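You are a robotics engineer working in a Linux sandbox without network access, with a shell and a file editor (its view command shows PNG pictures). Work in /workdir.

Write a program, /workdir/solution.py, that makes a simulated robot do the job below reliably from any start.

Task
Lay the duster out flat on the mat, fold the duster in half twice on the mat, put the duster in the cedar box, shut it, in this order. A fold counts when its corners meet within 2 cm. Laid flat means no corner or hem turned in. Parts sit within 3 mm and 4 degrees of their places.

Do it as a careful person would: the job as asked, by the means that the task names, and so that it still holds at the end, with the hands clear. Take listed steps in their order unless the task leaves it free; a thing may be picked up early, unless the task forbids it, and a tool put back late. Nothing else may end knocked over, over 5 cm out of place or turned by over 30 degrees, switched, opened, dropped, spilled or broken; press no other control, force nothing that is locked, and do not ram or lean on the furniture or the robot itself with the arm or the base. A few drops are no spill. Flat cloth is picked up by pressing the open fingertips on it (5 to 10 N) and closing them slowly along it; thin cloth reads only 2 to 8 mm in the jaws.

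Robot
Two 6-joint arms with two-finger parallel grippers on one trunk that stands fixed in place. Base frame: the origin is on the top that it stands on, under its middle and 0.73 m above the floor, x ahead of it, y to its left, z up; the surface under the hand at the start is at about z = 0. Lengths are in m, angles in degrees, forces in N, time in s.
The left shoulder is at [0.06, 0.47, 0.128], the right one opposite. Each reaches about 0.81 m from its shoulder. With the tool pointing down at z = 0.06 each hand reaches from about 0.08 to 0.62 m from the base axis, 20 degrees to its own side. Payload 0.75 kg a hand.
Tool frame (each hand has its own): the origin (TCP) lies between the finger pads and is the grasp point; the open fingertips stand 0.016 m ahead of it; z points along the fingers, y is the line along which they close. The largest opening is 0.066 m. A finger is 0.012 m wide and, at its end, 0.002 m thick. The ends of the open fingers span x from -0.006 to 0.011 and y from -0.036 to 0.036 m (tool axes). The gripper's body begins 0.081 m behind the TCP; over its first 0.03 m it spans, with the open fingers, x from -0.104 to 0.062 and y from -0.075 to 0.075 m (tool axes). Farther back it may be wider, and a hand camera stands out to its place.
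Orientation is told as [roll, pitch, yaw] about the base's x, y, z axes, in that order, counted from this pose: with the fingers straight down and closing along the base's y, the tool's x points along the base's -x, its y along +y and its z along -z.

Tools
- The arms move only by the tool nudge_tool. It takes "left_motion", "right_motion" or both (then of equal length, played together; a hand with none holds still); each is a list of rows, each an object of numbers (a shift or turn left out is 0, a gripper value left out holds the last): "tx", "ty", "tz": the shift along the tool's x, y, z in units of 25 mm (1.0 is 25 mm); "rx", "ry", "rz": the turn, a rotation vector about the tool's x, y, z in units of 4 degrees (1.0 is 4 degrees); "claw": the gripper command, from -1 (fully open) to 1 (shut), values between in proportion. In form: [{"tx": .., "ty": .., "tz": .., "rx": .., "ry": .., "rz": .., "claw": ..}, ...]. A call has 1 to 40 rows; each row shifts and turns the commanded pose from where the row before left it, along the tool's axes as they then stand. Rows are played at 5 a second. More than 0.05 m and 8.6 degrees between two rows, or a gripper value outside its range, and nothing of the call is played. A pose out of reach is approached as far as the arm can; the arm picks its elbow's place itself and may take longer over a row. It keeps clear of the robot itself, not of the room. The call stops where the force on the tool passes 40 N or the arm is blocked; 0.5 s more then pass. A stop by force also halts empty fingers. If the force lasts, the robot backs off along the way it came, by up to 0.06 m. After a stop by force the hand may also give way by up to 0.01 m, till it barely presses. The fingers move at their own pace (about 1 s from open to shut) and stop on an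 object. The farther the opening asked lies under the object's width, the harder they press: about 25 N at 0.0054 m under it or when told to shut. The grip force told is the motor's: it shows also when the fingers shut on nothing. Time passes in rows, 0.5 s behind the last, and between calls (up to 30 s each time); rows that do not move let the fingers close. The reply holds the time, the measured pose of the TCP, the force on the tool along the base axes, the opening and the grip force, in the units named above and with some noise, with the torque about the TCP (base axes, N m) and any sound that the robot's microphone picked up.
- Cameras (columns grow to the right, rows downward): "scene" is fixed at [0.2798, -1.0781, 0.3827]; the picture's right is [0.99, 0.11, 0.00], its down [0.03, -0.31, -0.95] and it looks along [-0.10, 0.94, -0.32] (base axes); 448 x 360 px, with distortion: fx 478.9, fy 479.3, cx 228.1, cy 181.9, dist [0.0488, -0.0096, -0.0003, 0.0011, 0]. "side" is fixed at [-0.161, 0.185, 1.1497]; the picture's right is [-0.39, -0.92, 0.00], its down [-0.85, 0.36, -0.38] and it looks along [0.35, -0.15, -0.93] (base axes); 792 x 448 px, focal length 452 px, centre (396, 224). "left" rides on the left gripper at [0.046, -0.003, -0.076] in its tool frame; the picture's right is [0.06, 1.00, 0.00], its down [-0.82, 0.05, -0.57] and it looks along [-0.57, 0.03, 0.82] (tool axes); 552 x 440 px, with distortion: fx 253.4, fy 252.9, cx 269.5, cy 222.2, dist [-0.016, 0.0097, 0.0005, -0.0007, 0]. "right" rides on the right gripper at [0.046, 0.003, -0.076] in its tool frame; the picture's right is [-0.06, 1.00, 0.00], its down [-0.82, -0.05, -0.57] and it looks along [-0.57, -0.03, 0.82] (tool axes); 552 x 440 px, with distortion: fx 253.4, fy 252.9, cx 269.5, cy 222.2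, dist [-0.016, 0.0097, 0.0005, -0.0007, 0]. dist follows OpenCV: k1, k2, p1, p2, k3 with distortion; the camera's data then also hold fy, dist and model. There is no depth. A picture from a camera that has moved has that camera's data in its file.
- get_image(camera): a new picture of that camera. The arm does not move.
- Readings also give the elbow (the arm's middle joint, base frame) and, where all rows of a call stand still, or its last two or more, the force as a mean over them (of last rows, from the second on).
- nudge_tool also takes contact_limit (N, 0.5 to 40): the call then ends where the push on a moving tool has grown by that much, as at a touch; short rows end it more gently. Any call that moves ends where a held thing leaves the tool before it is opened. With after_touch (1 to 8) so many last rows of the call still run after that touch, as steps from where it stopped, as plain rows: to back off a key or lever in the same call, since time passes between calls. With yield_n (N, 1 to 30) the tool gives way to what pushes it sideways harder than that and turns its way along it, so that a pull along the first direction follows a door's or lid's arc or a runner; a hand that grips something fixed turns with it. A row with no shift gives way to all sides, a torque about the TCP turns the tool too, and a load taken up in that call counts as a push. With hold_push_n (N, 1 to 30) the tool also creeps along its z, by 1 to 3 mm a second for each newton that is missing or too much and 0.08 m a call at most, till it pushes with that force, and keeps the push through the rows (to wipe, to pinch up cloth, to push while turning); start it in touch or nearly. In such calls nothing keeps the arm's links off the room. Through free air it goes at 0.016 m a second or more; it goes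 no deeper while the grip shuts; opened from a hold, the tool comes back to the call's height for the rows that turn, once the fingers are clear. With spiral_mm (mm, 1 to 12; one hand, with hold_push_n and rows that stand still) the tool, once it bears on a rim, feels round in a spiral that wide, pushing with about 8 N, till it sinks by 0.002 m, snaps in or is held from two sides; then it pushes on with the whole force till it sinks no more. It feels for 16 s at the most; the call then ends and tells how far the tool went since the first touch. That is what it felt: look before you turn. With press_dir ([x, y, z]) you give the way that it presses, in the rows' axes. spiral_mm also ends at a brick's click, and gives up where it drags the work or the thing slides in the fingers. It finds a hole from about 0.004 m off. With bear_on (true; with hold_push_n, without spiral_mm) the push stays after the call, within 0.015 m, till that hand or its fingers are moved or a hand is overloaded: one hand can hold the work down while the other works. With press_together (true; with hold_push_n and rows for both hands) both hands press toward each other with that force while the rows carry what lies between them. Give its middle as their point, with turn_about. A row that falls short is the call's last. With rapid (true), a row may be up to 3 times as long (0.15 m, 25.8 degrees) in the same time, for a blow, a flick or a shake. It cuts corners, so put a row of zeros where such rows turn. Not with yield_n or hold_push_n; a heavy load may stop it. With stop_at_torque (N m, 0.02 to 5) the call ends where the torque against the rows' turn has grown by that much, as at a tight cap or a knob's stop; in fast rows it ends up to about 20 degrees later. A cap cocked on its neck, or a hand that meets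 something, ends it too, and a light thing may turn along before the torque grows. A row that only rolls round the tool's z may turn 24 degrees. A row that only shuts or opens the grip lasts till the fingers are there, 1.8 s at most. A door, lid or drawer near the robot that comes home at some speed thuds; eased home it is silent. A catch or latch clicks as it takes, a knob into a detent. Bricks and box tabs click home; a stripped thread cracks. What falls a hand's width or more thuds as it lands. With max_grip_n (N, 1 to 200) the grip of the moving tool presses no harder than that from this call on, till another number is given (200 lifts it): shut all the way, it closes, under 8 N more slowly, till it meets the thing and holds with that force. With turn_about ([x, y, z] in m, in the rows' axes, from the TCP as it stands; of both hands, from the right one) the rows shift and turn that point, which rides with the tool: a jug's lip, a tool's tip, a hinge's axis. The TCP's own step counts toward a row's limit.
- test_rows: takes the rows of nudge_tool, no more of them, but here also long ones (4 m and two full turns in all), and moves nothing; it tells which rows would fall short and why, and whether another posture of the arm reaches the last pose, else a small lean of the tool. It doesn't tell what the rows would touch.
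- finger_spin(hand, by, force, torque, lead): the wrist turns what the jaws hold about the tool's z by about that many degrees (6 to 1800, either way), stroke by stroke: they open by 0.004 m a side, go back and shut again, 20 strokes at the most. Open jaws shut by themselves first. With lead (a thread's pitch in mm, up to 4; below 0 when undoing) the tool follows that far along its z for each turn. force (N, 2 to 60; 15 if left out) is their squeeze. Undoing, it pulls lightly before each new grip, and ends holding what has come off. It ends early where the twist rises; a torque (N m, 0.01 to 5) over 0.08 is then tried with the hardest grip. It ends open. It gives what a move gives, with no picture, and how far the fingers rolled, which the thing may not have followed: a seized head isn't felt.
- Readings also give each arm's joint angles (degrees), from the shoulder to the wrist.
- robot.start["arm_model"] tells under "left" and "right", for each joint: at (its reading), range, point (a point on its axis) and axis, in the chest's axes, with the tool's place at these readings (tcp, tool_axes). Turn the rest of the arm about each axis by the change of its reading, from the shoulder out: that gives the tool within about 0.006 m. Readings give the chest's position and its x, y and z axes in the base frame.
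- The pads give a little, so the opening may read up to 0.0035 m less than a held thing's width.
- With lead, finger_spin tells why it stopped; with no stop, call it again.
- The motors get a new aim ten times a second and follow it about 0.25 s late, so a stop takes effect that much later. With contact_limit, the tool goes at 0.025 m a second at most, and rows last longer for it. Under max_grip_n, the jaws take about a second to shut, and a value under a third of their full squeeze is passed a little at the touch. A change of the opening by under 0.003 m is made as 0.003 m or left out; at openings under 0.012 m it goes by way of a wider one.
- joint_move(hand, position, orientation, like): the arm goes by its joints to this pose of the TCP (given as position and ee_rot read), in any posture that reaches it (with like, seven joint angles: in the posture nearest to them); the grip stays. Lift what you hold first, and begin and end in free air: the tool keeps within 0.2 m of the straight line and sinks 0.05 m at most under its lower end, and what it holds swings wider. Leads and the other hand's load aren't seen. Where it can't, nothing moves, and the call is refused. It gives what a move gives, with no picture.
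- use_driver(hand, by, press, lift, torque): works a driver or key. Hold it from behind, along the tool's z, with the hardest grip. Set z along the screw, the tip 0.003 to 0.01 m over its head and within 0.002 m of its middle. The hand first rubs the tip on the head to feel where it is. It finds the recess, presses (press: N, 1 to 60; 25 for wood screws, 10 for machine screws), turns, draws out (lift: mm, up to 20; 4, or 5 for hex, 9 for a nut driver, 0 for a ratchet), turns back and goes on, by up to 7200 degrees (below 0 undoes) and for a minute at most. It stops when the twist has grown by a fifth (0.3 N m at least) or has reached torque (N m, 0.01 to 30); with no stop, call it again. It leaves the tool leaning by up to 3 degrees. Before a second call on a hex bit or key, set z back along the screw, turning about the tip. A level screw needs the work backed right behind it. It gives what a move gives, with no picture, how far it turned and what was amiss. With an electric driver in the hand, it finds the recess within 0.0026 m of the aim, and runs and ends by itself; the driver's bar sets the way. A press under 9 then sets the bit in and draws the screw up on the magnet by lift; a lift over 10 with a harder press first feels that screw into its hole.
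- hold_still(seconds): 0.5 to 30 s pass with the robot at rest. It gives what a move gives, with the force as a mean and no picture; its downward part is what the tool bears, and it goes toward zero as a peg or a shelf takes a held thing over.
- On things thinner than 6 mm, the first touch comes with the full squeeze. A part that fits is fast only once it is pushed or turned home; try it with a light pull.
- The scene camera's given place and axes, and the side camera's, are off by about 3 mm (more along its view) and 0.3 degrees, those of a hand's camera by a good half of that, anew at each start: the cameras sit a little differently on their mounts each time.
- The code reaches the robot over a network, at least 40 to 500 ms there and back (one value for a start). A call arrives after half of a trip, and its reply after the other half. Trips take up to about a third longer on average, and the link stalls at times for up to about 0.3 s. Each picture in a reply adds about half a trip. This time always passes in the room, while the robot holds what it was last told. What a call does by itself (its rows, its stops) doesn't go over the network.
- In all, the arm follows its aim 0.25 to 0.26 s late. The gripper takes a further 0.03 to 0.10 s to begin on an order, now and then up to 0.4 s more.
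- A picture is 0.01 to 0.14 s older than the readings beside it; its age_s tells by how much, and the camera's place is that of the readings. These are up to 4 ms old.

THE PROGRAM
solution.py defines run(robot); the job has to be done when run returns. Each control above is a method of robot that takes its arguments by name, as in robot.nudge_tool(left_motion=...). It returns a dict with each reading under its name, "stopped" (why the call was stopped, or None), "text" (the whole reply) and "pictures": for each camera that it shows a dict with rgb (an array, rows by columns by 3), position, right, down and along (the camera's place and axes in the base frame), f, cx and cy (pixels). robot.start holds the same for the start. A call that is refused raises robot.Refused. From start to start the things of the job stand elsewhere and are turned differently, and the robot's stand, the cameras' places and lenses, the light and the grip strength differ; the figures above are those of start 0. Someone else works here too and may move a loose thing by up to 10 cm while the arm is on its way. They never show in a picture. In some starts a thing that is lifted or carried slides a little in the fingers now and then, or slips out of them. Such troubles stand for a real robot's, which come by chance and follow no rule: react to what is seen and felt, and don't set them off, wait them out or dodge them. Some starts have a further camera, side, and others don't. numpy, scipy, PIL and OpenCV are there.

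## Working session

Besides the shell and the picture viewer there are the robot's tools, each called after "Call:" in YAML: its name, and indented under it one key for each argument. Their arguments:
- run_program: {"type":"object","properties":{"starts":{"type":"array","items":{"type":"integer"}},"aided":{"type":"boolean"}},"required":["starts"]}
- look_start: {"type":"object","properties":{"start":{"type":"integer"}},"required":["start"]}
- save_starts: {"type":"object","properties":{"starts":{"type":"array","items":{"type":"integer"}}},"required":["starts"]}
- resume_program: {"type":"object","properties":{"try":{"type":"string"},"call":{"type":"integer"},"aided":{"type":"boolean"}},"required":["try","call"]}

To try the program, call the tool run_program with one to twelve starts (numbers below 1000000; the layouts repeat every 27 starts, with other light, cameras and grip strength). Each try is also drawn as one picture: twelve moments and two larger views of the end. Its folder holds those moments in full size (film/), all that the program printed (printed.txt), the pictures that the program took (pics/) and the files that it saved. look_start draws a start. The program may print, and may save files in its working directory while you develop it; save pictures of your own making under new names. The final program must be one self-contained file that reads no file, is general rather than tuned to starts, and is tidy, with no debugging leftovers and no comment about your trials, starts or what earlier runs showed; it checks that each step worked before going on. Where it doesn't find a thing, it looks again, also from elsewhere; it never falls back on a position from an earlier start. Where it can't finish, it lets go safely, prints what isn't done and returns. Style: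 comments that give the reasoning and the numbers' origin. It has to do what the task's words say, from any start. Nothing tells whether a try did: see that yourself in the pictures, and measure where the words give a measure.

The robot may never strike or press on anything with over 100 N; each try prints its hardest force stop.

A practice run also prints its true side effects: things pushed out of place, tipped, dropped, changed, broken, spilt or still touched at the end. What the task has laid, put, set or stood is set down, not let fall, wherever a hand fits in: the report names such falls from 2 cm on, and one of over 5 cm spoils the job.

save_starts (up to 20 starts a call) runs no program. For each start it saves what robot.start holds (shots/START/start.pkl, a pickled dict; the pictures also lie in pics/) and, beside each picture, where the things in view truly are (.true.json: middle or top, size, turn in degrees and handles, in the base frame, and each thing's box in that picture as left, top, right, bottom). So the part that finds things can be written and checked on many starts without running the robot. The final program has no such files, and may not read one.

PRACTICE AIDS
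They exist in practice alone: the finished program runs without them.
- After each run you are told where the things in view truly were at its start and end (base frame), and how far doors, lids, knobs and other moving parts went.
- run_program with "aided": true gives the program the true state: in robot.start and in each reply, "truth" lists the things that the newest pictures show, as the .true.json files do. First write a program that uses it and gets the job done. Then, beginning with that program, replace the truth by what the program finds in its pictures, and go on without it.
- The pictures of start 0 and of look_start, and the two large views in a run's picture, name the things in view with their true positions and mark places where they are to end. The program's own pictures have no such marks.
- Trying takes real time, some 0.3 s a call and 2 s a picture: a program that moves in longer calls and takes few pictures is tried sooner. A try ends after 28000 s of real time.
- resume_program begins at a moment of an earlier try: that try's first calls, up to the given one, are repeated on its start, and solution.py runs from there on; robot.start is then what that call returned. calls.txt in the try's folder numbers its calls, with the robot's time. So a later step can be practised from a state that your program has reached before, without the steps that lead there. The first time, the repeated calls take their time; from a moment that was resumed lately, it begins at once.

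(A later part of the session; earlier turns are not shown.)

```bash
cd /workdir && cat src/55_box* src/58_scout*
```

```text
# ---------------------------------------------------------------- seeing the box and its lid

# Measured on the parts.  Heights count from the bench; box and lid stand on a board 11 mm thick.
BOX_OUTER, BOX_INNER = 0.194, 0.180
BOX_FLOOR, BOX_RIM = 0.017, 0.059
LID_ON_BOARD, LID_ON_BOX = 0.022, 0.064     # the height of the lid's upper face
KNOB_HEIGHT, KNOB_WIDTH = 0.018, 0.0255


def log_colours(view):
    """Log of red, green and blue; NaN where the black fingers are in the way."""
    brightest = view.rgb.max(2)
    black = grow(shrink(brightest < 0.3 * np.percentile(brightest, 80), 4), 7)
    return np.where(black[..., None], np.nan, np.log(view.rgb + 6)).astype(np.float32)


def colours_at(view, colours, places, height):
    return sample(colours, view.project(np.dstack([places, np.full(places.shape[:2], height)])))


def contrast(inner, outer):
    """How unlike two log colours are; hue counts more than brightness, which shadows change."""
    step = inner - outer
    return np.sqrt(step.mean(-1) ** 2 + 9 * (step[..., 0] - step[..., 1]) ** 2)


def edge_offsets(view, places, normals, height, reach, strength_of=contrast, probes=(-0.001, 0.001)):
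    """How far along each normal the strongest edge lies (NaN if none does), and which are in view."""
    offsets = np.arange(-reach, reach + 1e-6, 0.00025)
    colours = log_colours(view)
    strength = strength_of(*(colours_at(view, colours, places[:, None] + normals[:, None] * (offsets[:, None] + by),
                                        height) for by in probes))
    in_view = np.isfinite(strength).all(1)
    strength = np.nan_to_num(strength)
    peak, most = strength.argmax(1), strength.max(1)
    weights = np.clip(strength - 0.7 * most[:, None], 1e-9, None)
    weights *= np.abs(np.arange(len(offsets)) - peak[:, None]) < 6
    seen = in_view & (most > 0.06) & (peak > 0) & (peak < len(offsets) - 1)
    return np.where(seen, weights @ offsets / weights.sum(1), np.nan), in_view


def robust_fit(A, offsets):
    """Solves A x = offsets in spite of stray edges; tells which rows agree within 1 mm."""
    seen = np.isfinite(offsets)
    if seen.sum() < 12:
        return np.zeros(A.shape[1]), seen & False
    x = least_squares(lambda x: A[seen] @ x - 1000 * offsets[seen], np.zeros(A.shape[1]),
                      loss="cauchy", f_scale=0.5).x / 1000
    return x, np.abs(A @ x - offsets) < 0.001


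def square_marks(size, yaw):
    """Points along a square's sides, and their outward normals."""
    normals = np.repeat([heading(yaw + 90 * side) for side in range(4)], 25, axis=0)
    along = np.tile(np.linspace(-0.45, 0.45, 25), 4) * size
    return normals * size / 2 + normals[:, ::-1] * [-1, 1] * along[:, None], normals, along


def search_square(view, height, sizes, knob):
    """The middle and yaw of the wooden square that fits best, by sliding it over top views."""
    colours, cell, best = log_colours(view), 0.002, (0.0, None, None)
    run = round(min(sizes) / cell)
    for yaw in range(0, 90, 3):
        grid = Chart((0, 0), 0.6, cell).places @ spin("z", yaw)[:2, :2].T + view.pose[:2, 3]
        top, sides = colours_at(view, colours, grid, height), []
        for axis in (0, 1):
            edges = np.nan_to_num(contrast(np.roll(top, 1, axis), np.roll(top, -1, axis)))
            lines = cv2.blur(np.minimum(edges, 0.3), (run, 1) if axis == 0 else (1, run))
            sides += [np.roll(lines, round(sign * size / 2 / cell), axis) for size in sizes for sign in (1, -1)]
        wood = np.nan_to_num(top[..., 0] - top[..., 1]) > 0.2
        score = np.sqrt(np.maximum(sides, 0)).mean(0) * (cv2.blur(wood.astype(np.float32), (run, run)) > 0.4)
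        if knob and wood.any():
            red = colours_at(view, colours, grid, height + KNOB_HEIGHT)[..., 0]
            red = np.nan_to_num(red, nan=np.median(top[..., 0][wood]))
            score *= cv2.blur(red, (31, 31)) - cv2.blur(red, (9, 9)) > 0.1
        if score.max() > best[0]:
            best = (score.max(), grid[np.unravel_index(score.argmax(), score.shape)], yaw)
    return best[1:]


def box_in(view):
    """The open box's middle and yaw, from the inner edge of its rim; None if it does not show."""
    middle, yaw = search_square(view, BOX_RIM, (BOX_OUTER, BOX_INNER), knob=False)
    if middle is None:
        return None
    for reach in (0.009, 0.004, 0.003):
        places, normals, along = square_marks(BOX_INNER, yaw)
        # The rim's top is lighter than the wall inside.
        offsets, in_view = edge_offsets(view, middle + places, normals, BOX_RIM, reach,
                                        lambda wall, rim: (rim - wall).mean(-1))
        change, agree = robust_fit(np.c_[normals, -along, np.ones(len(along))], offsets)
        middle, yaw = middle + change[:2], yaw + np.degrees(change[2])
    sound = agree.reshape(4, -1).sum(1).min() >= 5 and agree.sum() > 0.7 * in_view.sum() and abs(change[3]) < 0.0025
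    return (middle, wrap(yaw, 90)) if sound else None


def knob_in(view, middle, height):
    """The middle of the dark knob on a lid at this height; None if it is not near 'middle'."""
    normals = np.array([heading(angle) for angle in range(0, 360, 6)])
    for reach in (0.009, 0.004, 0.002):
        # The head's rounded edge shows as a dark line, which its shadow does not displace.
        offsets, _ = edge_offsets(view, middle + normals * KNOB_WIDTH / 2, normals, height + KNOB_HEIGHT, reach,
                                  lambda top, edge, lid: (np.minimum(top, lid) - edge).mean(-1), (-0.002, 0, 0.002))
        change, agree = robust_fit(normals, offsets)
        middle = middle + change
    return middle if agree.mean() > 0.45 else None


def lid_in(view, height):
    """The lid's middle, its yaw and how far it lies above this height; None if it does not show."""
    middle, yaw = search_square(view, height, (BOX_OUTER,), knob=True)
    middle = None if middle is None else knob_in(view, middle, height)
    if middle is None:
        return None
    for reach in (0.007, 0.004):
        places, normals, along = square_marks(BOX_OUTER, yaw)
        # Each side may be off by itself: the board's edge, or the lid's flank, shows right beside it.
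        offsets, _ = edge_offsets(view, middle + places, normals, height, reach)
        change, agree = robust_fit(np.c_[np.repeat(np.eye(4), 25, axis=0), -along], offsets)
        yaw += np.degrees(change[4])
    # A lid that lies higher is nearer to the camera and looks larger.
    rise = change[:4].mean() / (BOX_OUTER / 2) * (view.pose[2, 3] - height)
    return (middle, wrap(yaw, 90), rise) if agree.sum() >= 35 else None
# ---------------------------------------------------------------- looking about

# Fingertip poses (x, y, z, yaw, lean).  The first list scans the bench in front of the robot; the
# others count from the mat's middle and differ in every joint, so that each offset shows.
SCAN = [(0.24, -0.22, 0.24, 20, -25), (0.32, -0.08, 0.2, 45, -10), (0.38, -0.32, 0.24, 20, -20),
        (0.2, -0.3, 0.24, 80, 0)]
SIGHTS = {"right": [(0.04, -0.03, 0.2, 110, -10), (0.11, 0.01, 0.08, 60, 10), (0.04, -0.07, 0.1, -20, 0),
                    (0.04, -0.17, 0.16, 50, 20), (0.1, -0.05, 0.15, 0, -15), (0.06, 0.0, 0.14, 80, 0)],
          "left": [(0.14, 0.33, 0.24, -90, -10), (0.02, 0.31, 0.2, -80, 15), (0.06, 0.15, 0.12, -140, 0),
                   (0.04, 0.13, 0.08, -70, 15), (0.06, 0.15, 0.13, 0, -10), (0.1, 0.13, 0.15, -45, 0),
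                   (0.08, 0.18, 0.16, -100, 10)]}
ENOUGH_SIGHTS = 5


def side_of(arm):
    return np.sign(arm.shoulder[1])


def resting_pose(arm):
    """High up, clear of the mat and of the other arm."""
    return tip_pose(vec(0.27, 0.27 * side_of(arm), 0.2), attitude(-50 * side_of(arm)))


class Scout:
    """Moves the hands' cameras about to find the mat, the box, its lid and the duster."""

    def __init__(self, rig):
        self.rig = rig
        self.calibration = Calibration(rig)
        self.views = [arm.view for arm in rig.arms]

    def on_mat(self, x, y):
        return (self.calibration.mat @ vec(x, y, 0, 1))[:2]

    def from_mat(self, places):
        return (places - self.calibration.mat[:2, 3]) @ self.calibration.mat[:2, :2]

    def wooden(self, places):
        """The side of the bench beyond the mat's left edge, where the box has its place."""
        return self.from_mat(places)[..., 1] > MAT_SIZE / 2 + 0.008

    def look_from(self, arm, pose):
        """A picture from this pose, with the other hand out of the way; None if it cannot get there."""
        rig, other = self.rig, self.rig.other(arm)
        if not arm.reaches(pose):
            return None
        goals = {arm: pose}
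        if side_of(other) * other.tip[1] < 0.22:
            goals[other] = resting_pose(other)
            if not rig.allows(rig.route(goals)):
                rig.travel({other: goals.pop(other)})
        if not rig.allows(rig.route(goals)):
            return None
        rig.travel(goals)
        self.views.append(rig.look(arm))
        return arm.view

    def calibrate(self):
        def sight(arm, place, z, yaw, lean):
            view = self.look_from(arm, tip_pose(vec(place, z), attitude(yaw, lean)))
            return view is not None and self.calibration.add(view)

        if not any(sight(self.rig.right, vec(x, y), *rest) for x, y, *rest in SCAN):
            raise Trouble("the mat is not in sight")
        for arm in (self.rig.right, self.rig.left):
            for x, y, *rest in SIGHTS[arm.name]:
                if self.calibration.count(arm) < ENOUGH_SIGHTS:
                    sight(arm, self.calibration.mat[:2, 3] + (x, y), *rest)
            if self.calibration.count(arm) < 3:
                raise Trouble(f"the {arm.name} hand's camera does not make out the mat")
        points = np.pad(Chart(self.on_mat(0, 0), 0.36, 0.01).places, ((0, 0), (0, 0), (0, 1)))
        for view in self.views:
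            view.pose = view.arm.camera_pose(view.angles, view.told)
        for arm in self.rig.arms:
            colours = [sample(view.rgb, view.project(points))[sight_quality(points, view, view.pose, view.tool) > 0]
                       for view in self.views if view.arm is arm]
            arm.grey = np.median(np.vstack(colours), axis=0) + 3

    def likely_places(self, vivid):
        """Where the pictures so far show most of the duster's colour, or of the wood's; then the rest."""
        chart = Chart((0.25, 0), 1.5, 0.01)
        points = np.dstack([chart.places, np.full(chart.places.shape[:2], 0.02)])
        left = (np.abs(chart.places[..., 0] - 0.24) < 0.24) & (np.abs(chart.places[..., 1]) < 0.6)
        for _ in range(8):
            seen = hits = 0
            for view in self.views:
                orange, bright = hues(view)
                shown = sight_quality(points, view, view.pose, view.tool) > 0
                seen = seen + shown
                hits = hits + shown * (chart.draw(view, (orange > 0.28) & (bright == vivid), 0.02) > 0.5)
            promise = blur(hits / np.maximum(seen, 1) + 0.05 * (seen == 0), 5)
            place = chart.places[np.unravel_index(np.argmax(np.where(left, promise, -1)), left.shape)]
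            left &= np.linalg.norm(chart.places - place, axis=2) > 0.1
            yield place

    def look_down(self, arm, place, height):
        """A picture from straight over a place, with the fingers leaning out of the way."""
        for turn in (90, 60, 30):
            pose = tip_pose(UP * height, attitude(-turn * side_of(arm), -25))
            camera = pose @ inverse(arm.view.tool) @ arm.view.pose
            view = self.look_from(arm, shifted(pose, vec(place - camera[:2, 3], 0)))
            if view is not None:
                return view
        return None

    def find(self, name, seen_in, guesses):
        """What seen_in makes of a picture from straight over the thing."""
        for place in itertools.chain(guesses, self.likely_places(vivid=False)):
            for _ in range(3):
                view = self.look_down(self.rig.left, place, 0.17)
                found = view and seen_in(view)
                if not found:
                    break
                if norm(found[0] - place) < 0.025:
                    return found
                place = found[0]
        raise Trouble(f"the {name} is not in sight")

    def view_of(self, wanted):
        """A picture that shows as much of these points as one can, as steeply as it can."""
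        wanted = wanted[::max(1, len(wanted) // 300)]
        middle = wanted.mean(0)[:2]
        arm = self.rig.left if self.from_mat(middle)[1] > 0.17 else self.rig.right
        mount, now, options = inverse(arm.view.tool) @ arm.view.pose, arm.pose, []
        shifts = (-0.12, -0.06, 0, 0.06, 0.12)
        for yaw, lean, x, y, z in itertools.product((0, 45, 90), (-28, -10, 10), shifts, shifts, (0.17, 0.23, 0.3)):
            pose = tip_pose(vec(middle + (x, y), z), attitude(-yaw * side_of(arm), lean))
            quality = sight_quality(wanted, arm.view, pose @ mount, pose)
            effort = 0.1 * norm(pose[:3, 3] - now[:3, 3]) + 0.03 * norm(rotvec_of(pose[:3, :3].T @ now[:3, :3]))
            options.append(((quality > 0).mean() + 0.5 * quality.mean() - effort, pose))
        options = (pose for _, pose in sorted(options, key=lambda option: -option[0]) if arm.reaches(pose))
        for pose in itertools.islice(options, 12):
            view = self.look_from(arm, pose)
            if view is not None:
                return view
        return None

    def duster(self, guess=None, radius=0.19, height=0.003):
        """The duster's whole outline, traced at this height."""
        for place in itertools.chain([] if guess is None else [guess], self.likely_places(vivid=True)):
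            outline = Outline(place, height, self.wooden)
            wanted = outline.points[np.linalg.norm(outline.chart.places - place, axis=2) < radius]
            for _ in range(5):
                view = self.view_of(wanted)
                if view is not None:
                    outline.add(view)
                if view is None or outline.mask is None:
                    break
                wanted = outline.unseen()
                if len(wanted) == 0:
                    break
            if outline.mask is not None:
                return outline.close()
        raise Trouble("the duster is not in sight")
```

```bash
cd /workdir && cat src/60_hands* src/70_flat* devh.py
```

```text
# ---------------------------------------------------------------- handling cloth

class Grip:
    """Where and how a hand pinches; 'slide' is the way it moves to keep one finger on its spot."""

    def __init__(self, spot, R, slide=(0.0, 0.0)):
        self.spot, self.R, self.slide = vec(spot), R, vec(slide)

    def pose(self, height):
        return tip_pose(vec(self.spot, height), self.R)

    def shut(self, bite):
        """The same grip once the fingers have closed."""
        return Grip(self.spot + self.slide * (bite - 0.008) / 2, self.R, self.slide)

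    def touch_height(self):
        """A leaning finger lands on a corner 8 mm from its middle; the cloth is 1 mm thick."""
        return 0.001 + 0.008 * np.sqrt(1 - self.R[2, 2] ** 2)


def grips_at(arm, spot, closing, slide=(0.0, 0.0)):
    """The ways to pinch here along this direction, with the easiest first."""
    facing = bearing(spot - arm.shoulder[:2])
    yaws = sorted((bearing(closing) + 90, bearing(closing) - 90), key=lambda yaw: abs(wrap(yaw - facing)))
    for yaw in yaws:
        for lean in (0, 10, -10, 20, -20, 30, -30, 38):
            grip = Grip(spot, attitude(yaw, lean), slide)
            if arm.reaches(grip.pose(0.0)) and arm.reaches(grip.pose(0.03)):
                yield grip
                break


def hold(arms, rows):
    return {arm: [(None, None)] * rows for arm in arms}


def approach(grips):
    """The stages that bring the hands to just over their spots."""
    return [{arm: arm.toward(vec(grip.spot, 0.09), grip.R) for arm, grip in grips.items()},
            {arm: grip.pose(0.03) for arm, grip in grips.items()}]


def touch_down(rig, grips, opening, push):
    """Sets the fingertips on their spots with this force.

    The joints' friction shows in the force, so it is counted from what it reads on the way down.
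    """
    stages = approach(grips)
    if rig.follow(stages, speed=0.22, opening=opening):
        raise Trouble("the way to the duster is blocked")
    rig.settle(stages[-1], within=0.002, tries=1)

    def sink(shifts, shares):
        rig.play({arm: [(shifted(arm.aim, shift * share), None) for share in shares] + [(None, None)] * 3
                  for arm, shift in shifts.items()})

    sink({arm: UP * (0.014 - arm.tip[2]) for arm in grips}, (0.4, 0.8, 1.0))
    idle = {arm: arm.force[2] for arm in grips}
    sink({arm: vec(0.8 * (grip.spot - arm.tip[:2]), grip.touch_height() - 0.001 - arm.tip[2])
          for arm, grip in grips.items()}, (0.6, 1.0))
    for _ in range(6):
        missing = {arm: push - arm.force[2] + idle[arm] for arm in grips}
        if max(missing.values()) < 1.5:
            break
        # The arm gives about 1 mm for 3 N.
        sink({arm: -UP * min(lack / 3000, 0.002) for arm, lack in missing.items() if lack >= 1.5}, (1.0,))


def pinch(rig, grips, bite):
    """Presses the open fingertips on the cloth and closes them slowly; True if all hands hold."""
    touch_down(rig, grips, bite, push=6.0)
    aims = {arm: arm.aim for arm in grips}
    # The pleat giving way between the fingers can end a call early, so it may take several.
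    for _ in range(5):
        now = min(bite, max(arm.width for arm in grips))
        openings = vec(np.linspace(now, 0, 2 + int(now / 0.005))[1:], 0, 0)
        closed = (bite - np.maximum(openings - 0.003, 0.003)) / 2
        if not rig.play({arm: [(shifted(aims[arm], vec(grip.slide, 0) * way), opening)
                               for way, opening in zip(closed, openings)] for arm, grip in grips.items()}):
            break
    return holding(grips)


def holding(arms):
    """Empty jaws read 0 and a pleat of one layer about 2 mm."""
    return all(0.0008 < arm.width < 0.02 for arm in arms)


def rise(rig, arms, height=0.09):
    low = [arm for arm in arms if arm.tip[2] < height - 0.01]
    if low:
        rig.move({arm: arm.toward(vec(tip_of(arm.aim)[:2], height), arm.aim[:3, :3]) for arm in low}, speed=0.15)


def let_go(rig, arms, opening=0.04):
    """Sets down what the hands may hold, opens them and lifts them clear."""
    high = [arm for arm in arms if arm.tip[2] > 0.03 and holding([arm])]
    if high:
        rig.move({arm: arm.toward(vec(tip_of(arm.aim)[:2], 0.015), arm.aim[:3, :3]) for arm in high})
    rig.jaws(arms, opening, rows=4)
    rise(rig, arms)


def smooth_and_let_go(rig, grips, bite):
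    """Opens the fingers while they press lightly, which irons the pleat out again."""
    rig.move({arm: shifted(arm.aim, UP * (0.002 - arm.tip[2])) for arm in grips}, speed=0.04)
    openings = vec(0, 0, np.linspace(0.006, bite, 6), bite)
    rig.play({arm: [(shifted(arm.aim, -vec(grip.slide, 0) * opening / 2), opening) for opening in openings]
              for arm, grip in grips.items()}, hold_push_n=3.5)
    rise(rig, grips)


def carried(grips, middle, height, turn=0.0, lean=None):
    """The hands' poses with their pinches moved as one to this middle, and turned about it."""
    before = np.mean([grip.spot for grip in grips.values()], axis=0)
    R = spin("z", turn)
    return {arm: arm.toward(vec(middle + R[:2, :2] @ (grip.spot - before), height),
                            R @ (grip.R if lean is None else attitude(bearing(grip.R[:, 1]) - 90, lean)))
            for arm, grip in grips.items()}


def wipe(rig, strokes, push=3.5):
    """Drags shut fingertips over the cloth; strokes are {arm: (grip, shift)}."""
    grips = {arm: grip for arm, (grip, _) in strokes.items()}
    stages = approach(grips)
    if rig.follow(stages, speed=0.22, opening=0.0):
        raise Trouble("the way to the duster is blocked")
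    rig.settle(stages[-1], within=0.002, tries=1)
    rig.move({arm: shifted(arm.aim, UP * (grip.touch_height() - arm.tip[2])) for arm, grip in grips.items()},
             speed=0.05)
    rows = int(max(norm(shift) for _, shift in strokes.values()) / 0.006) + 2
    rig.play({arm: [(shifted(arm.aim, vec(shift, 0) * share), None) for share in vec(0, np.linspace(0, 1, rows))]
              for arm, (_, shift) in strokes.items()}, hold_push_n=push)
    rise(rig, grips)
# ---------------------------------------------------------------- laying the duster out

class Lay:
    """A plan: pinch, lift until the cloth hangs free, then lower it along a line so that it trails."""

    def __init__(self, grips, bite, hang, start, end, turn, lean=None):
        self.grips, self.bite, self.end = grips, bite, end
        grips = {arm: grip.shut(bite) for arm, grip in grips.items()}
        self.turned = {arm: Grip(grip.spot, grip.R, spin("z", turn)[:2, :2] @ grip.slide)
                       for arm, grip in grips.items()}
        here = np.mean([grip.spot for grip in grips.values()], axis=0)
        top = hang + 0.025
        self.up = [carried(grips, here, 0.05)]
        self.up += [carried(grips, here + (start - here) * share, 0.05 + (top - 0.05) * min(1, 1.5 * share),
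                            turn * share, lean if share > 0.5 else None) for share in (0.2, 0.4, 0.6, 0.8, 1.0)]
        # The way is longer than the drop.  What is to spare drags the hem just after it has
        # touched, so that it points backward before the rest comes down on it.
        spare = max(0.0, norm(end - start) - top)
        heights = vec(top - 0.03, top - 0.06, np.linspace(top - 0.06, 0.035, 4)[1:], 0.012)
        ways = top - heights + spare * vec(0.2, 0.7, 0.8, 0.9, 1.0, 1.0)
        self.down = [carried(grips, start + (end - start) * way / ways[-1], height, turn, lean)
                     for way, height in zip(ways, heights)]

    def stages(self):
        return approach(self.grips) + [{arm: grip.pose(0.005) for arm, grip in self.grips.items()}] + self.up + self.down

    def carry(self, rig, speed):
        """True if the cloth stayed in all hands until it lay."""
        if not pinch(rig, self.grips, self.bite):
            return False
        if rig.follow(self.up, speed=0.16) or not holding(self.grips):
            return False
        rig.play(hold(self.grips, 3))       # the swing dies down
        if rig.follow(self.down[:-1], speed=speed, **({"rapid": True} if speed > 0.24 else {})):
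            return False
        return not rig.follow(self.down[-1:], speed=0.1) and holding(self.grips)


def corner_spot(outline, index, inset, aside=0.0):
    """A spot this far inside a corner of the rim, and the direction that leads in."""
    corner = outline.rim[index]
    near = outline.chart.places[outline.mask]
    inward = unit(near[np.linalg.norm(near - corner, axis=1) < 0.07].mean(0) - corner)
    return corner + inset * inward + aside * across(inward), inward


def lays_by_a_corner(rig, outline, place):
    """One hand hangs the cloth by a corner: the corner across from it then trails."""
    angles = outline.angles(0.07)
    corners = sorted(outline.corners(), key=lambda i: angles[i] + 300 * norm(outline.rim[i] - place))
    for index in corners:
        spot, inward = corner_spot(outline, index, 0.042)
        for arm in sorted(rig.arms, key=lambda arm: norm(spot - arm.shoulder[:2])):
            way = vec(0, -np.sign(arm.shoulder[1]))
            line = place + vec(0.04, 0)
            turn = wrap(bearing(way) - bearing(-inward))
            for grip in grips_at(arm, spot, across(inward)):
                yield lambda: Lay({arm: grip}, 0.056, 0.35, line - 0.29 * way, line + 0.14 * way, turn)


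def two_handed(rig, ends, place, hang, bite, trailing=None):
    """Plans for two pinches given as (spot, closing, slide); 'trailing' points into the cloth."""
    options = []
    for left, right in (ends, ends[::-1]):
        turn = wrap(90 - bearing(left[0] - right[0]))
        outward = trailing is None or heading(bearing(trailing) + turn)[0] < 0
        if abs(turn) < 115:
            options.append((abs(turn) + 60 * outward, left, right, turn, outward))
    for _, left, right, turn, outward in sorted(options, key=lambda option: option[0]):
        start, end = (place + vec(x, 0) for x in ((-0.10, 0.20) if outward else (0.24, 0.011 - SIDE / 2)))
        for left_grip in grips_at(rig.left, *left):
            for right_grip in grips_at(rig.right, *right):
                yield lambda: Lay({rig.left: left_grip, rig.right: right_grip}, bite, hang, start, end, turn, 0)


def lays_by_a_hem(rig, outline, place, first, last):
    """Both hands take a hem by its ends and close along it."""
    run = outline.stretch_of_rim(first, last)
    along = unit(run[-1] - run[0])
    bite, ends = 0.044, []
    for points, way in ((run, along), (run[::-1], -along)):
        # Both fingertips have to land on the cloth, also where the corner is pointed.
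        for steps in range(14, 32):
            closing = unit(points[steps + 11] - points[steps - 11])
            spot = points[steps] + 0.012 * across(closing) * np.sign(way @ along)
            if outline.inside([spot + closing * bite / 2, spot - closing * bite / 2]).min() > 0.0055:
                break
        ends.append((spot, closing, way))
    return two_handed(rig, ends, place, 0.245, bite, across(along))


def lays_by_both_ends(rig, outline, place):
    """Both hands take the points farthest apart, which leaves the two other corners hanging.

    One pinch sits beside the line between them, so that those corners do not cover each other.
    """
    gaps = np.linalg.norm(outline.rim[:, None] - outline.rim, axis=2)
    tips = sorted(np.unravel_index(gaps.argmax(), gaps.shape), key=lambda i: outline.angles(0.05)[i])
    along = unit(outline.rim[tips[1]] - outline.rim[tips[0]])
    narrow = corner_spot(outline, tips[0], 0.04)[0]
    for aside in (0.028, -0.028, 0.018, -0.018, 0.0):
        broad = corner_spot(outline, tips[1], 0.035 + abs(aside), aside)[0]
        if outline.inside([broad + across(along) * side for side in (0.022, -0.022)]).min() > 0.004:
            break
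    ends = [(spot, across(along), (0, 0)) for spot in (narrow, broad)]
    return two_handed(rig, ends, place, 0.225, 0.05)


def first_feasible(rig, plans):
    for make in plans:
        try:
            plan = make()
        except Trouble:
            continue
        if rig.allows(plan.stages()):
            return plan
    return None
import os, pickle, builtins, time
np.set_printoptions(precision=4,suppress=True,linewidth=200)
LOG=open('log.txt','a',buffering=1)
def log(*a): builtins.print(*a,file=LOG)
START=int(os.getcwd().split('start')[-1].split('_')[0])
class Spy:
    """wraps the robot: logs every call and keeps pictures"""
    def __init__(s,robot): s.r=robot; s.start=robot.start; s.Refused=robot.Refused; s.n=0; s.calls=0; s.truth={t['name']:t for t in robot.start.get('truth',[])}; s.last=robot.start; s.rig=None; s.cal=None; s.tag=''
    def __getattr__(s,name):
        def call(**kw):
            r=getattr(s.r,name)(**kw); s.calls+=1
            for t in r.get('truth',[]): s.truth[t['name']]=t
            if name=='get_image':
                s.n+=1
                pickle.dump(dict(cam=kw['camera'],pic=r['pictures'][kw['camera']],read={k:v for k,v in s.last.items() if k not in('pictures','truth')},truth=dict(s.truth),tag=s.tag,
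                    errors={a.name:a.errors for a in s.rig.arms},mat=s.cal.mat if s.cal else None),open('look%03d.pkl'%s.n,'wb'))
                d=s.truth.get('duster'); log(' #%d look %d %s'%(s.calls,s.n,kw['camera']),s.tag,(d['own_corners'],d['lies_open'],d['top_z']) if d else '')
            elif 'left_position' in r:
                s.last=r
                for h in('left','right'):
                    if h+'_motion' in kw or kw.get('hand')==h:
                        log(' #%d t%.1f'%(s.calls,r['t']),h[0],len(kw.get(h+'_motion',[])),r[h+'_position'],r[h+'_ee_rot'],'F',r.get(h+'_mean force',r[h+'_ft_force']),'w',r[h+'_width'],r[h+'_finger_force'],{k:v for k,v in kw.items() if 'motion' not in k} or '',(r['stopped'] or '')[:110],[l[:150] for l in r['text'].split('\n') if 'short' in l or 'sound' in l or 'heard' in l] or '')
            return r
        return call
    def mine(s,P):
        return (np.asarray(P,float)-[0.158,-0.131,0])@(spin('z',wrap(bearing(s.cal.mat[:3,0]),90))).T+s.cal.mat[:3,3]
    def corners(s): return s.mine(s.truth['duster']['own_corners'])
    def centre(s): return s.mine(s.truth['duster']['centre'])
def TP(x,y,z,yaw,lean=0): return tip_pose(vec(x,y,z),attitude(yaw,lean))
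def boot(robot):
    spy=Spy(robot); rig=Rig(spy); cal=Calibration(rig); spy.rig=rig; spy.cal=cal; L,R=rig.left,rig.right
    for T in [TP(0.24,-0.22,0.24,20,-25),TP(0.20,-0.16,0.2,110,-10),TP(0.27,-0.12,0.08,60,10),TP(0.2,-0.2,0.1,-20,0),TP(0.2,-0.3,0.16,50,20)]:
        rig.move({R:T}); log('cal',cal.add(rig.look(R)))
    rig.move({R:TP(0.3,-0.36,0.2,20,-15),L:TP(0.3,0.2,0.24,-90,-10)})
    for T in [None,TP(0.18,0.18,0.2,-80,15),TP(0.22,0.02,0.12,-140,0),TP(0.2,0.0,0.08,-70,15),TP(0.22,0.02,0.13,0,-10)]:
        if T is not None: rig.move({L:T})
        log('cal',cal.add(rig.look(L)))
    log('misses',cal.misses,'mat',cal.mat[:2,3]); 
    for a in rig.arms: log(a.name,np.round(np.degrees(a.errors[:6]),1),np.round(a.errors[6:12]*1000,1))
    rig.move({L:TP(0.3,0.25,0.2,-60,0)})
    pickle.dump(({a.name:a.errors for a in rig.arms},cal.mat,robot.start['arm_model']),open('/workdir/tmp/boot%d.pkl'%START,'wb'))
    return spy,rig,cal
def reboot(robot):
    errors,mat,model=pickle.load(open('/workdir/tmp/boot%d.pkl'%START,'rb'))
    st=dict(robot.start)
    if 'left_position' not in st: st.update(robot.hold_still(seconds=0.5))
    st['arm_model']=model
    spy=Spy(robot); spy.start=st; spy.last=st; rig=Rig(spy); cal=Calibration(rig); cal.mat=mat; spy.rig=rig; spy.cal=cal
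    for a in rig.arms: a.errors=errors[a.name]
    return spy,rig,cal
def roll_of(arm): return np.degrees(np.arcsin(arm.pose[2,1]))
def shot(spy,cam='scene',tag=''):
    spy.tag=tag; spy.get_image(camera=cam); spy.tag=''
def gaps(spy):
    c=spy.corners(); d=lambda i,j: np.round((c[i]-c[j])*1000).tolist()
    log('GAPS 0-1',d(0,1),'3-2',d(3,2),'0-3',d(0,3),'1-2',d(1,2),'top',spy.truth['duster']['top_z'])
def run(robot):
    import traceback
    try: main(robot)
    except Exception: log('CRASH',traceback.format_exc())
def mark(spy,pts):
    f='out%03d.pkl'%spy.lastout; o=pickle.load(open(f,'rb')); o['marks']=pts; pickle.dump(o,open(f,'wb'))
def best_view(arm,view,wanted):
    wanted=wanted[::max(1,len(wanted)//300)]; mid=wanted.mean(0); mount=inverse(view.tool)@view.pose; opts=[]
    for yaw in (0,45,90):
        for lean in (-28,-10,10):
            for dx in (-0.12,-0.06,0,0.06,0.12):
                for dy in (-0.12,-0.06,0,0.06,0.12):
                  for z in (0.22,0.30):
                    T=tip_pose(vec(mid[0]+dx,mid[1]+dy,z),attitude(yaw,lean))
                    if T[0,3]<0.17: continue
                    q=sight_quality(wanted,view,T@mount,T)
                    opts.append(((q>0).mean()+0.3*q.mean()-0.1*norm(T[:3,3]-arm.pose[:3,3])-0.03*norm(rotvec_of(T[:3,:3].T@arm.pose[:3,:3])),T))
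    for sc,T in sorted(opts,key=lambda o:-o[0]):
        if arm.reaches(T): return T
def outline(spy,rig,guess,tag=''):
    L,R=rig.arms; o=Outline(guess,lambda p:p[...,1]>0.085); t0=time.process_time()
    wanted=o.points[np.linalg.norm(o.chart.places-guess[:2],axis=2)<0.19]
    for i in range(5):
        rig.move({R:best_view(R,spy.lastview,wanted)},speed=0.24,opening=0.066); spy.tag='%s.%d'%(tag,i); v=rig.look(R); o.add(v); wanted=o.unseen()
        if len(wanted)==0: break
    o.close(); log('OUTLINE',tag,i+1,'views open %.2f'%o.openness,'cpu %.1f'%(time.process_time()-t0)); spy.tag=''
    pickle.dump(dict(rim=o.rim,truth=spy.corners() if 'duster' in spy.truth else None,tag=tag,n=spy.n,k=i+1,open=o.openness,topen=spy.truth.get('duster',{}).get('lies_open')),open('out%03d.pkl'%spy.n,'wb'))
    spy.lastout=spy.n
    return o
def back(rig):
    L,R=rig.arms
    rig.move({L:TP(0.25,0.25,0.2,-60,0),R:R.toward(vec(0.27,-0.27,0.2),attitude(45,0))},speed=0.24,opening=0.066)
def sides(spy):
    c=spy.corners(); log('SIDES',[int(1000*norm(c[i]-c[(i+1)%4])) for i in range(4)],'diag',int(1000*norm(c[0]-c[2])),int(1000*norm(c[1]-c[3])),np.round(c*1000).astype(int).tolist())
```

```bash
cd /workdir && cat exp.py; ls runs | tr '\n' ' '; ls runs/028_start0 | head -30; ls tmp | head -60
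```

```text
def diag(spy,d,tag=''):
    c=spy.corners()[:,:2]; c=c-c.mean(0); log('DIAG',tag,'along',np.round(c@d*1000),'across',np.round(c@across(d)*1000),'worst %d'%(1000*max(norm(a-b) for a in c for b in c)))
def main(robot):
    spy,rig,cal=reboot(robot); L,R=rig.left,rig.right
    rig.move({L:TP(0.3,0.25,0.2,-60,0)},speed=0.24,opening=0.066); d=heading(-45); guess=vec(0.25,-0.12)
    for tilt,depth,raise_ in ((45,0.016,0.006),(45,0.022,0.008),(45,0.012,0.006)):
        rig.move({R:TP(guess[0]+0.03,guess[1]-0.0,0.17,0,-25)},speed=0.24,opening=0.066); o=Outline(guess,lambda p:p[...,1]>0.085); o.add(rig.look(R)); o.close(); diag(spy,d,'LIES')
        s=o.rim@d; tip=o.rim[s>s.max()-0.015].mean(0); tip+=d*(s.max()-tip@d)
        Rr=rotation(vec(across(d),0)*np.radians(tilt))@attitude(45,0); up=Rr[:,1]*np.sign(Rr[2,1]); w=0.04
        at=lambda p,z,w: tip_pose(vec(p,z)+up*w/2,Rr)
        rig.move({R:[at(tip+d*0.012,0.06,w),at(tip+d*0.012,0.012,w)]},opening=w); rig.settle({R:at(tip+d*0.012,0.012,w)},tries=1)
        rig.move({R:shifted(R.aim,UP*(0.003-(R.tip-up*w/2)[2]))},speed=0.04); log('LOW',R.tip-up*w/2-vec(tip,0),R.force)
        base=R.aim; off=base[:3,3]-at(tip+d*0.012,0.003,w)[:3,3]
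        rig.move({R:shifted(base,-vec(d,0)*(0.012+depth))},speed=0.03); log('IN',R.tip-up*w/2-vec(tip,0),R.force); rig.look(R)
        ws=vec(np.linspace(w,0,8)[1:],0,0)
        rig.play({R:[(shifted(at(tip-d*depth,0.003+raise_*(1-x/w),x),off),x) for x in ws]})
        log('PINCH',R.width,R.tip-vec(tip,0)); rig.look(R)
        if R.width<0.001: let_go(rig,[R]); continue
        end=vec(0.31,-0.19)-d*0.01; plan=Lay({R:Grip(tip-d*depth,Rr)},0.008,0.18,end-d*0.25,end,0)
        rig.follow(plan.up,speed=0.1); shot(spy); diag(spy,d,'HANGS'); log('W',R.width)
        rig.follow(plan.down,speed=0.1); shot(spy); diag(spy,d,'DOWN')
        base=R.aim; rig.play({R:[(shifted(base,up*x/2-UP*0.006*x/0.02),x) for x in (0.007,0.014,0.02,0.02)]})
        rig.move({R:shifted(R.aim,vec(d*0.03,0.005))},speed=0.06); rise(rig,[R])
    rig.move({R:TP(guess[0]+0.03,guess[1]-0.0,0.17,0,-25)},speed=0.24,opening=0.066); rig.look(R); diag(spy,d,'LIES')
003_start0 004_start0 005_start0 005_start1 005_start10 005_start11 005_start2 005_start3 005_start4 005_start5 005_start6 005_start7 005_start8 005_start9 006_start1 006_start2 006_start3 006_start4 007_start0 007_start1 007_start2 007_start3 007_start4 007_start5 008_start0 009_start0 010_start0 011_start0 012_start0 013_start0 014_start0 015_start0 016_start0 017_start0 018_start0 019_start0 020_start0 021_start0 022_start0 023_start0 024_start0 025_start0 026_start0 027_start0 028_start0 029_start0 029_start1 029_start10 029_start11 029_start2 029_start3 029_start4 029_start5 029_start6 029_start7 029_start8 029_start9 030_start0 030_start1 030_start2 030_start3 030_start4 030_start5 031_start2 032_start2 033_start2 034_start2 035_start0 035_start1 035_start2 035_start3 035_start4 035_start5 035_start6 035_start7 036_start0 037_start0 038_start0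 039_start0 040_start0 041_start0 042_start1 042_start2 042_start3 042_start4 042_start5 042_start6 043_start0 044_start0 045_start0 046_start0 calls.txt
film
film.png
log.txt
look001.pkl
look002.pkl
look003.pkl
look004.pkl
look005.pkl
look006.pkl
look007.pkl
look008.pkl
look009.pkl
look010.pkl
pics
printed.txt
solution.py
a.png
b.png
boot0.pkl
boot1.pkl
boot10.pkl
boot11.pkl
boot2.pkl
boot3.pkl
boot4.pkl
boot5.pkl
boot6.pkl
boot7.pkl
boot8.pkl
boot9.pkl
cal_006_start1.pkl
cal_006_start2.pkl
cal_006_start3.pkl
cal_006_start4.pkl
col.py
reach.py
src_0427
```

```bash
cd /workdir && cat topv.py outv.py rep.sh last.sh off.py mont.py
```

```text
from off import *
from mont import mont
def loadview(f):
    d=pickle.load(open(f,'rb'))
    run=f.rsplit('/',1)[0]; s=int(run.split('start')[-1])
    st=dict(d['read'])
    if 'arm_model' not in st: st['arm_model']=MODEL(s)
    for k in('chest position','chest axes'):
        if k not in st: st[k]=START(s)[k]
    arm=None
    if d['cam'] in('left','right'):
        arm=Arm(d['cam'],st); arm.errors=d['errors'][d['cam']]
    v=View(d['pic'],arm); v.raw=d['pic']['rgb']; v.d=d
    return v
_c={}
def START(s):
    if s not in _c: _c[s]=pickle.load(open('shots/%d/start.pkl'%(s if s<40 else s%27),'rb'))
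    return _c[s]
def MODEL(s): return START(s)['arm_model']
def mine(d,P):
    m=d['mat']; return (np.asarray(P,float)-[0.158,-0.131,0])@(spin('z',wrap(bearing(m[:3,0]),90))).T+m[:3,3]
def top(v,mid,size=0.45,cell=0.0012,h=0.005):
    ch=Chart(mid,size,cell); im=np.nan_to_num(ch.draw(v,v.raw,h)).astype(np.uint8)[...,::-1].copy()
    d=v.d['truth'].get('duster')
    if d:
        for i,c in enumerate(mine(v.d,d['own_corners'])):
            p=v.on_level(v.project(c[None]),h)[0]; q=((p[:2]-ch.origin)/cell).astype(int)
            cv2.circle(im,(int(q[1]),int(q[0])),4,(255,0,0),1); cv2.putText(im,str(i),(int(q[1])+5,int(q[0])),0,0.4,(255,0,0),1)
    return im
if __name__=='__main__':
    ims=[];labs=[]
    for f in sys.argv[2:]:
        v=loadview(f); c=mine(v.d,v.d['truth']['duster']['own_corners']).mean(0)
        ims.append(top(v,c,0.42,0.0016)); labs.append(f.split('/')[1]+f[-7:-4]+' %.2f'%v.d['truth']['duster']['lies_open'])
    mont(ims,'tmp/a.png',int(sys.argv[1]),1,labs)
from topv import *
def outim(f,size=0.46,cell=0.0018):
    o=pickle.load(open(f,'rb')); run=f.rsplit('/',1)[0]; mid=(o['rim'].min(0)+o['rim'].max(0))/2
    ch=Chart(mid,size,cell); P=np.dstack([ch.places,np.full(ch.places.shape[:2],0.003)]); Q=np.zeros(P.shape[:2]); im=np.zeros(P.shape,np.uint8)
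    for n in range(o['n']-o['k']+1,o['n']+1):
        v=loadview('%s/look%03d.pkl'%(run,n)); q=sight_quality(P,v,v.pose,v.tool); b=q>Q; Q[b]=q[b]; im[b]=np.nan_to_num(ch.draw(v,v.raw,0.003))[b][:,::-1]
    px=lambda p: tuple(int(x) for x in np.round((np.asarray(p)[:2]-ch.origin)/cell)[::-1])
    if o['truth'] is not None:
        for i,c in enumerate(o['truth']): cv2.circle(im,px(c),3,(255,0,0),1); cv2.putText(im,str(i),(px(c)[0]+4,px(c)[1]),0,0.4,(255,0,0),1)
    for p in o.get('marks',[]): cv2.drawMarker(im,px(p),(0,0,0),cv2.MARKER_CROSS,8,1)
    return im,'%s %s %.2f'%(run.split('start')[-1],o['tag'],o['open']),o,px
if __name__=='__main__':
    r=[outim(f) for f in sys.argv[2:]]; mont([x[0] for x in r],'tmp/a.png',int(sys.argv[1]),1,[x[1] for x in r])
#!/bin/bash
# rep.sh RUN cols : log digest + outline sheet
for d in $(ls -d runs/$1_start* | sort -V); do echo ${d#*_start}: $(grep -E "^ACT|^HEMS|^NOTE|^GAPS" $d/log.txt | cut -c1-90 | sed 's/np.float64//g'); grep -A12 CRASH $d/log.txt | tail -4; done
python3 - $1 ${2:-6} <<'P'
import sys
from outv import *
cols=int(sys.argv[2]); ims=[];labs=[]
for d in sorted(glob.glob('runs/%s_start*'%sys.argv[1]),key=lambda d:int(d.split('start')[-1])):
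    fs=sorted(glob.glob(d+'/out*.pkl'))
    r=[outim(f,0.47,0.47*cols/1590) for f in fs]
    ims+=[x[0] for x in r]; labs+=[x[1] for x in r]
    while len(ims)%cols: ims.append(ims[-1]*0); labs.append('')
mont(ims,'tmp/a.png',cols,1,labs)
P
#!/bin/bash
d=$(ls -d runs/* | tail -1); echo $d; grep -E "${4:-^[A-Z]|look|stopped|short}" $d/log.txt | cut -c1-200; ./show.sh $d ${1:-5} ${2:-0.7} ${3:-.}
# offline access to the library
import build, pickle, glob, sys, time, warnings, json
exec(build.lib(),globals())
np.set_printoptions(precision=4,suppress=True,linewidth=180)
class FakeRobot:
    def __init__(s,start): s.start=start
import sys, cv2, numpy as np
def mont(files, out, cols=3, scale=1.0, labels=None):
    ims=[]
    for i,f in enumerate(files):
        im=cv2.imread(f) if isinstance(f,str) else f.copy()
        if im is None: im=np.zeros((100,100,3),np.uint8)
        if scale!=1: im=cv2.resize(im,None,fx=scale,fy=scale,interpolation=cv2.INTER_AREA if scale<1 else cv2.INTER_CUBIC)
        lab=labels[i] if labels else (f[-28:] if isinstance(f,str) else str(i))
        cv2.putText(im,str(lab),(4,14),0,0.45,(0,255,255),1)
        ims.append(im)
    H=max(i.shape[0] for i in ims);W=max(i.shape[1] for i in ims)
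    rows=(len(ims)+cols-1)//cols
    M=np.zeros((rows*H,cols*W,3),np.uint8)
    for i,im in enumerate(ims):
        r,c=divmod(i,cols);M[r*H:r*H+im.shape[0],c*W:c*W+im.shape[1]]=im
    cv2.imwrite(out,M)
if __name__=='__main__':
    mont(sys.argv[4:],sys.argv[1],int(sys.argv[2]),float(sys.argv[3]))
```

```bash
cd /workdir && for r in 026 028 030; do echo "=== $r"; awk '/^def sides/{f=1} f' runs/${r}_start0/solution.py | tail -n +3 | head -70; done; echo; for r in 026 028; do echo "=== $r"; awk '/^def main/{f=1} f' runs/${r}_start0/solution.py; done
```

```text
=== 026
=== 028
=== 030

=== 026
=== 028
```

```bash
cd /workdir && for r in 035_start0 042_start1; do echo "=== $r"; awk '/^def sides/{f=1} f' runs/${r}/solution.py | tail -n +3 | head -90; done; grep -E "^[A-Z]" runs/028_start0/log.txt | head -30
```

```text
=== 035_start0


def main(robot):
    spy,rig,cal=reboot(robot); L,R=rig.left,rig.right
    for T in [TP(0.30,0.2,0.24,0,-25),TP(0.2,0.28,0.24,-90,-10),TP(0.29,0.19,0.17,-90,-25),TP(0.07,0.19,0.16,-90,-25),TP(0.07,0.225,0.09,-90,0),TP(0.2,0.3,0.10,-130,25)]:
        log('reach',L.reaches(T))
        if L.reaches(T): rig.move({L:T},speed=0.24); rig.look(L)
    log('TRUTH',{k:(v.get('centre'),v.get('yaw')) for k,v in spy.truth.items()})
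=== 042_start1


def overhead(arm,view,place,height,yaw=-90):
    T=TP(0,0,height,yaw,-25); cam=(T@inverse(view.tool)@view.pose)[:2,3]
    return shifted(T,vec(place-cam,0))
def main(robot):
    spy,rig,cal=reboot(robot); L,R=rig.left,rig.right
    off={1:(0,0),2:(0.0015,0),3:(0,0.0025),4:(0,0),5:(0.0035,0),6:(0,0)}[START]
    def tl():
        shot(spy); t=spy.truth['cedar lid']; b=spy.truth['cedar box']; return 'lid',t['centre'],t['yaw'],t['tilt'],t['foot_top_z'],'box',b['centre'][:2]
    rig.move({L:TP(0.29,0.19,0.17,-90,-25)},speed=0.24,opening=0.066)
    v=rig.look(L); box,byaw=box_in(v); log('BOX',box,byaw); box=box+off
    rig.move({L:overhead(L,v,vec(0.06,0.2),0.17)},speed=0.24); rig.play(hold([L],5)); v=rig.look(L); lid,lyaw=lid_in(v,LID_ON_BOARD)
    rig.move({L:overhead(L,v,lid,0.14)},speed=0.24); v=rig.look(L); lid,lyaw=lid_in(v,LID_ON_BOARD); log('LID',lid,lyaw)
    Rl=attitude(lyaw-70,0); T=tip_pose(vec(lid,LID_ON_BOARD+0.035),Rl)
    rig.move({L:[shifted(T,UP*0.03),T]},opening=0.05); rig.settle({L:T},within=0.0007); rig.look(L)
    T=tip_pose(vec(lid,LID_ON_BOARD+0.003),Rl); rig.move({L:T},speed=0.06); rig.settle({L:T},within=0.0007); log('AT',L.tip-vec(lid,LID_ON_BOARD),L.force)
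    rig.jaws([L],0.0,6); log('SHUT',L.tip-vec(lid,LID_ON_BOARD),L.width,L.force,*tl()); rig.look(L)
    held=inverse(L.pose)@pose_of(vec(lid,LID_ON_BOARD),spin('z',lyaw))
    at=lambda p,z,yaw: pose_of(vec(p,z),spin('z',yaw))@inverse(held)
    rig.move({L:at(lid,0.09,lyaw)},speed=0.1); log('UP',(L.pose@held)[:3,3],L.force,*tl()); rig.look(L)
    rig.move({L:[at(box,0.09,byaw),at(box,LID_ON_BOX+0.018,byaw)]},speed=0.12); rig.settle({L:at(box,LID_ON_BOX+0.018,byaw)},within=0.0005); log('HOVER',(L.pose@held)[:3,3]-vec(box,LID_ON_BOX),L.force,*tl()); rig.look(L)
    for k in range(6):
        rig.play({L:[(shifted(L.aim,-UP*(0.006 if k==0 else 0.003)),None)]+[(None,None)]*3}); log('DOWN',(L.pose@held)[:3,3]-vec(box,LID_ON_BOX),L.force,*tl())
    rig.jaws([L],0.045,4); rig.move({L:shifted(L.aim,UP*0.05)}); rig.move({L:overhead(L,v,box,0.19)},opening=0.066); v=rig.look(L); log('END',lid_in(v,LID_ON_BOX),box,*tl())
PRESS [([1.5, 0.8, 2.8], 4.8, -0.1), ([2.0, -0.2, 2.2], 4.2, -0.4)]
PRESS [([1.5, 0.8, 2.7], 5.7, -0.1), ([2.1, -0.1, 2.1], 4.6, -0.5)]
CLOSE [([228.0, -22.3, 2.6], 9.15, 0.0026, 0.1), ([225.4, -249.2, 1.0], 7.17, 0.0023, -0.2)]
GAPS 0-1 [2.0, 5.0, 9.0] 3-2 [7.0, 9.0, 0.0] 0-3 [270.0, 7.0, 9.0] 1-2 [275.0, 11.0, 0.0] top 0.018
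PRESS [([1.4, -1.4, 9.5], 2.7, -0.0), ([-0.3, 1.4, 7.5], 0.3, 0.3)]
PRESS [([1.3, -1.6, 9.5], 4.3, -0.1), ([0.1, 2.1, 6.8], 3.3, 0.1)]
PRESS [([1.3, -1.6, 9.4], 4.8, -0.1), ([0.5, 2.7, 6.8], 5.8, -0.0)]
CLOSE [([220.0, -77.9, 9.7], 7.43, 0.0042, 0.1), ([224.6, -162.7, 6.7], 11.91, 0.0039, -0.2)]
GAPS 0-1 [10.0, 13.0, -1.0] 3-2 [-4.0, 2.0, 1.0] 0-3 [14.0, -2.0, -1.0] 1-2 [0.0, -13.0, 1.0] top 0.025
```

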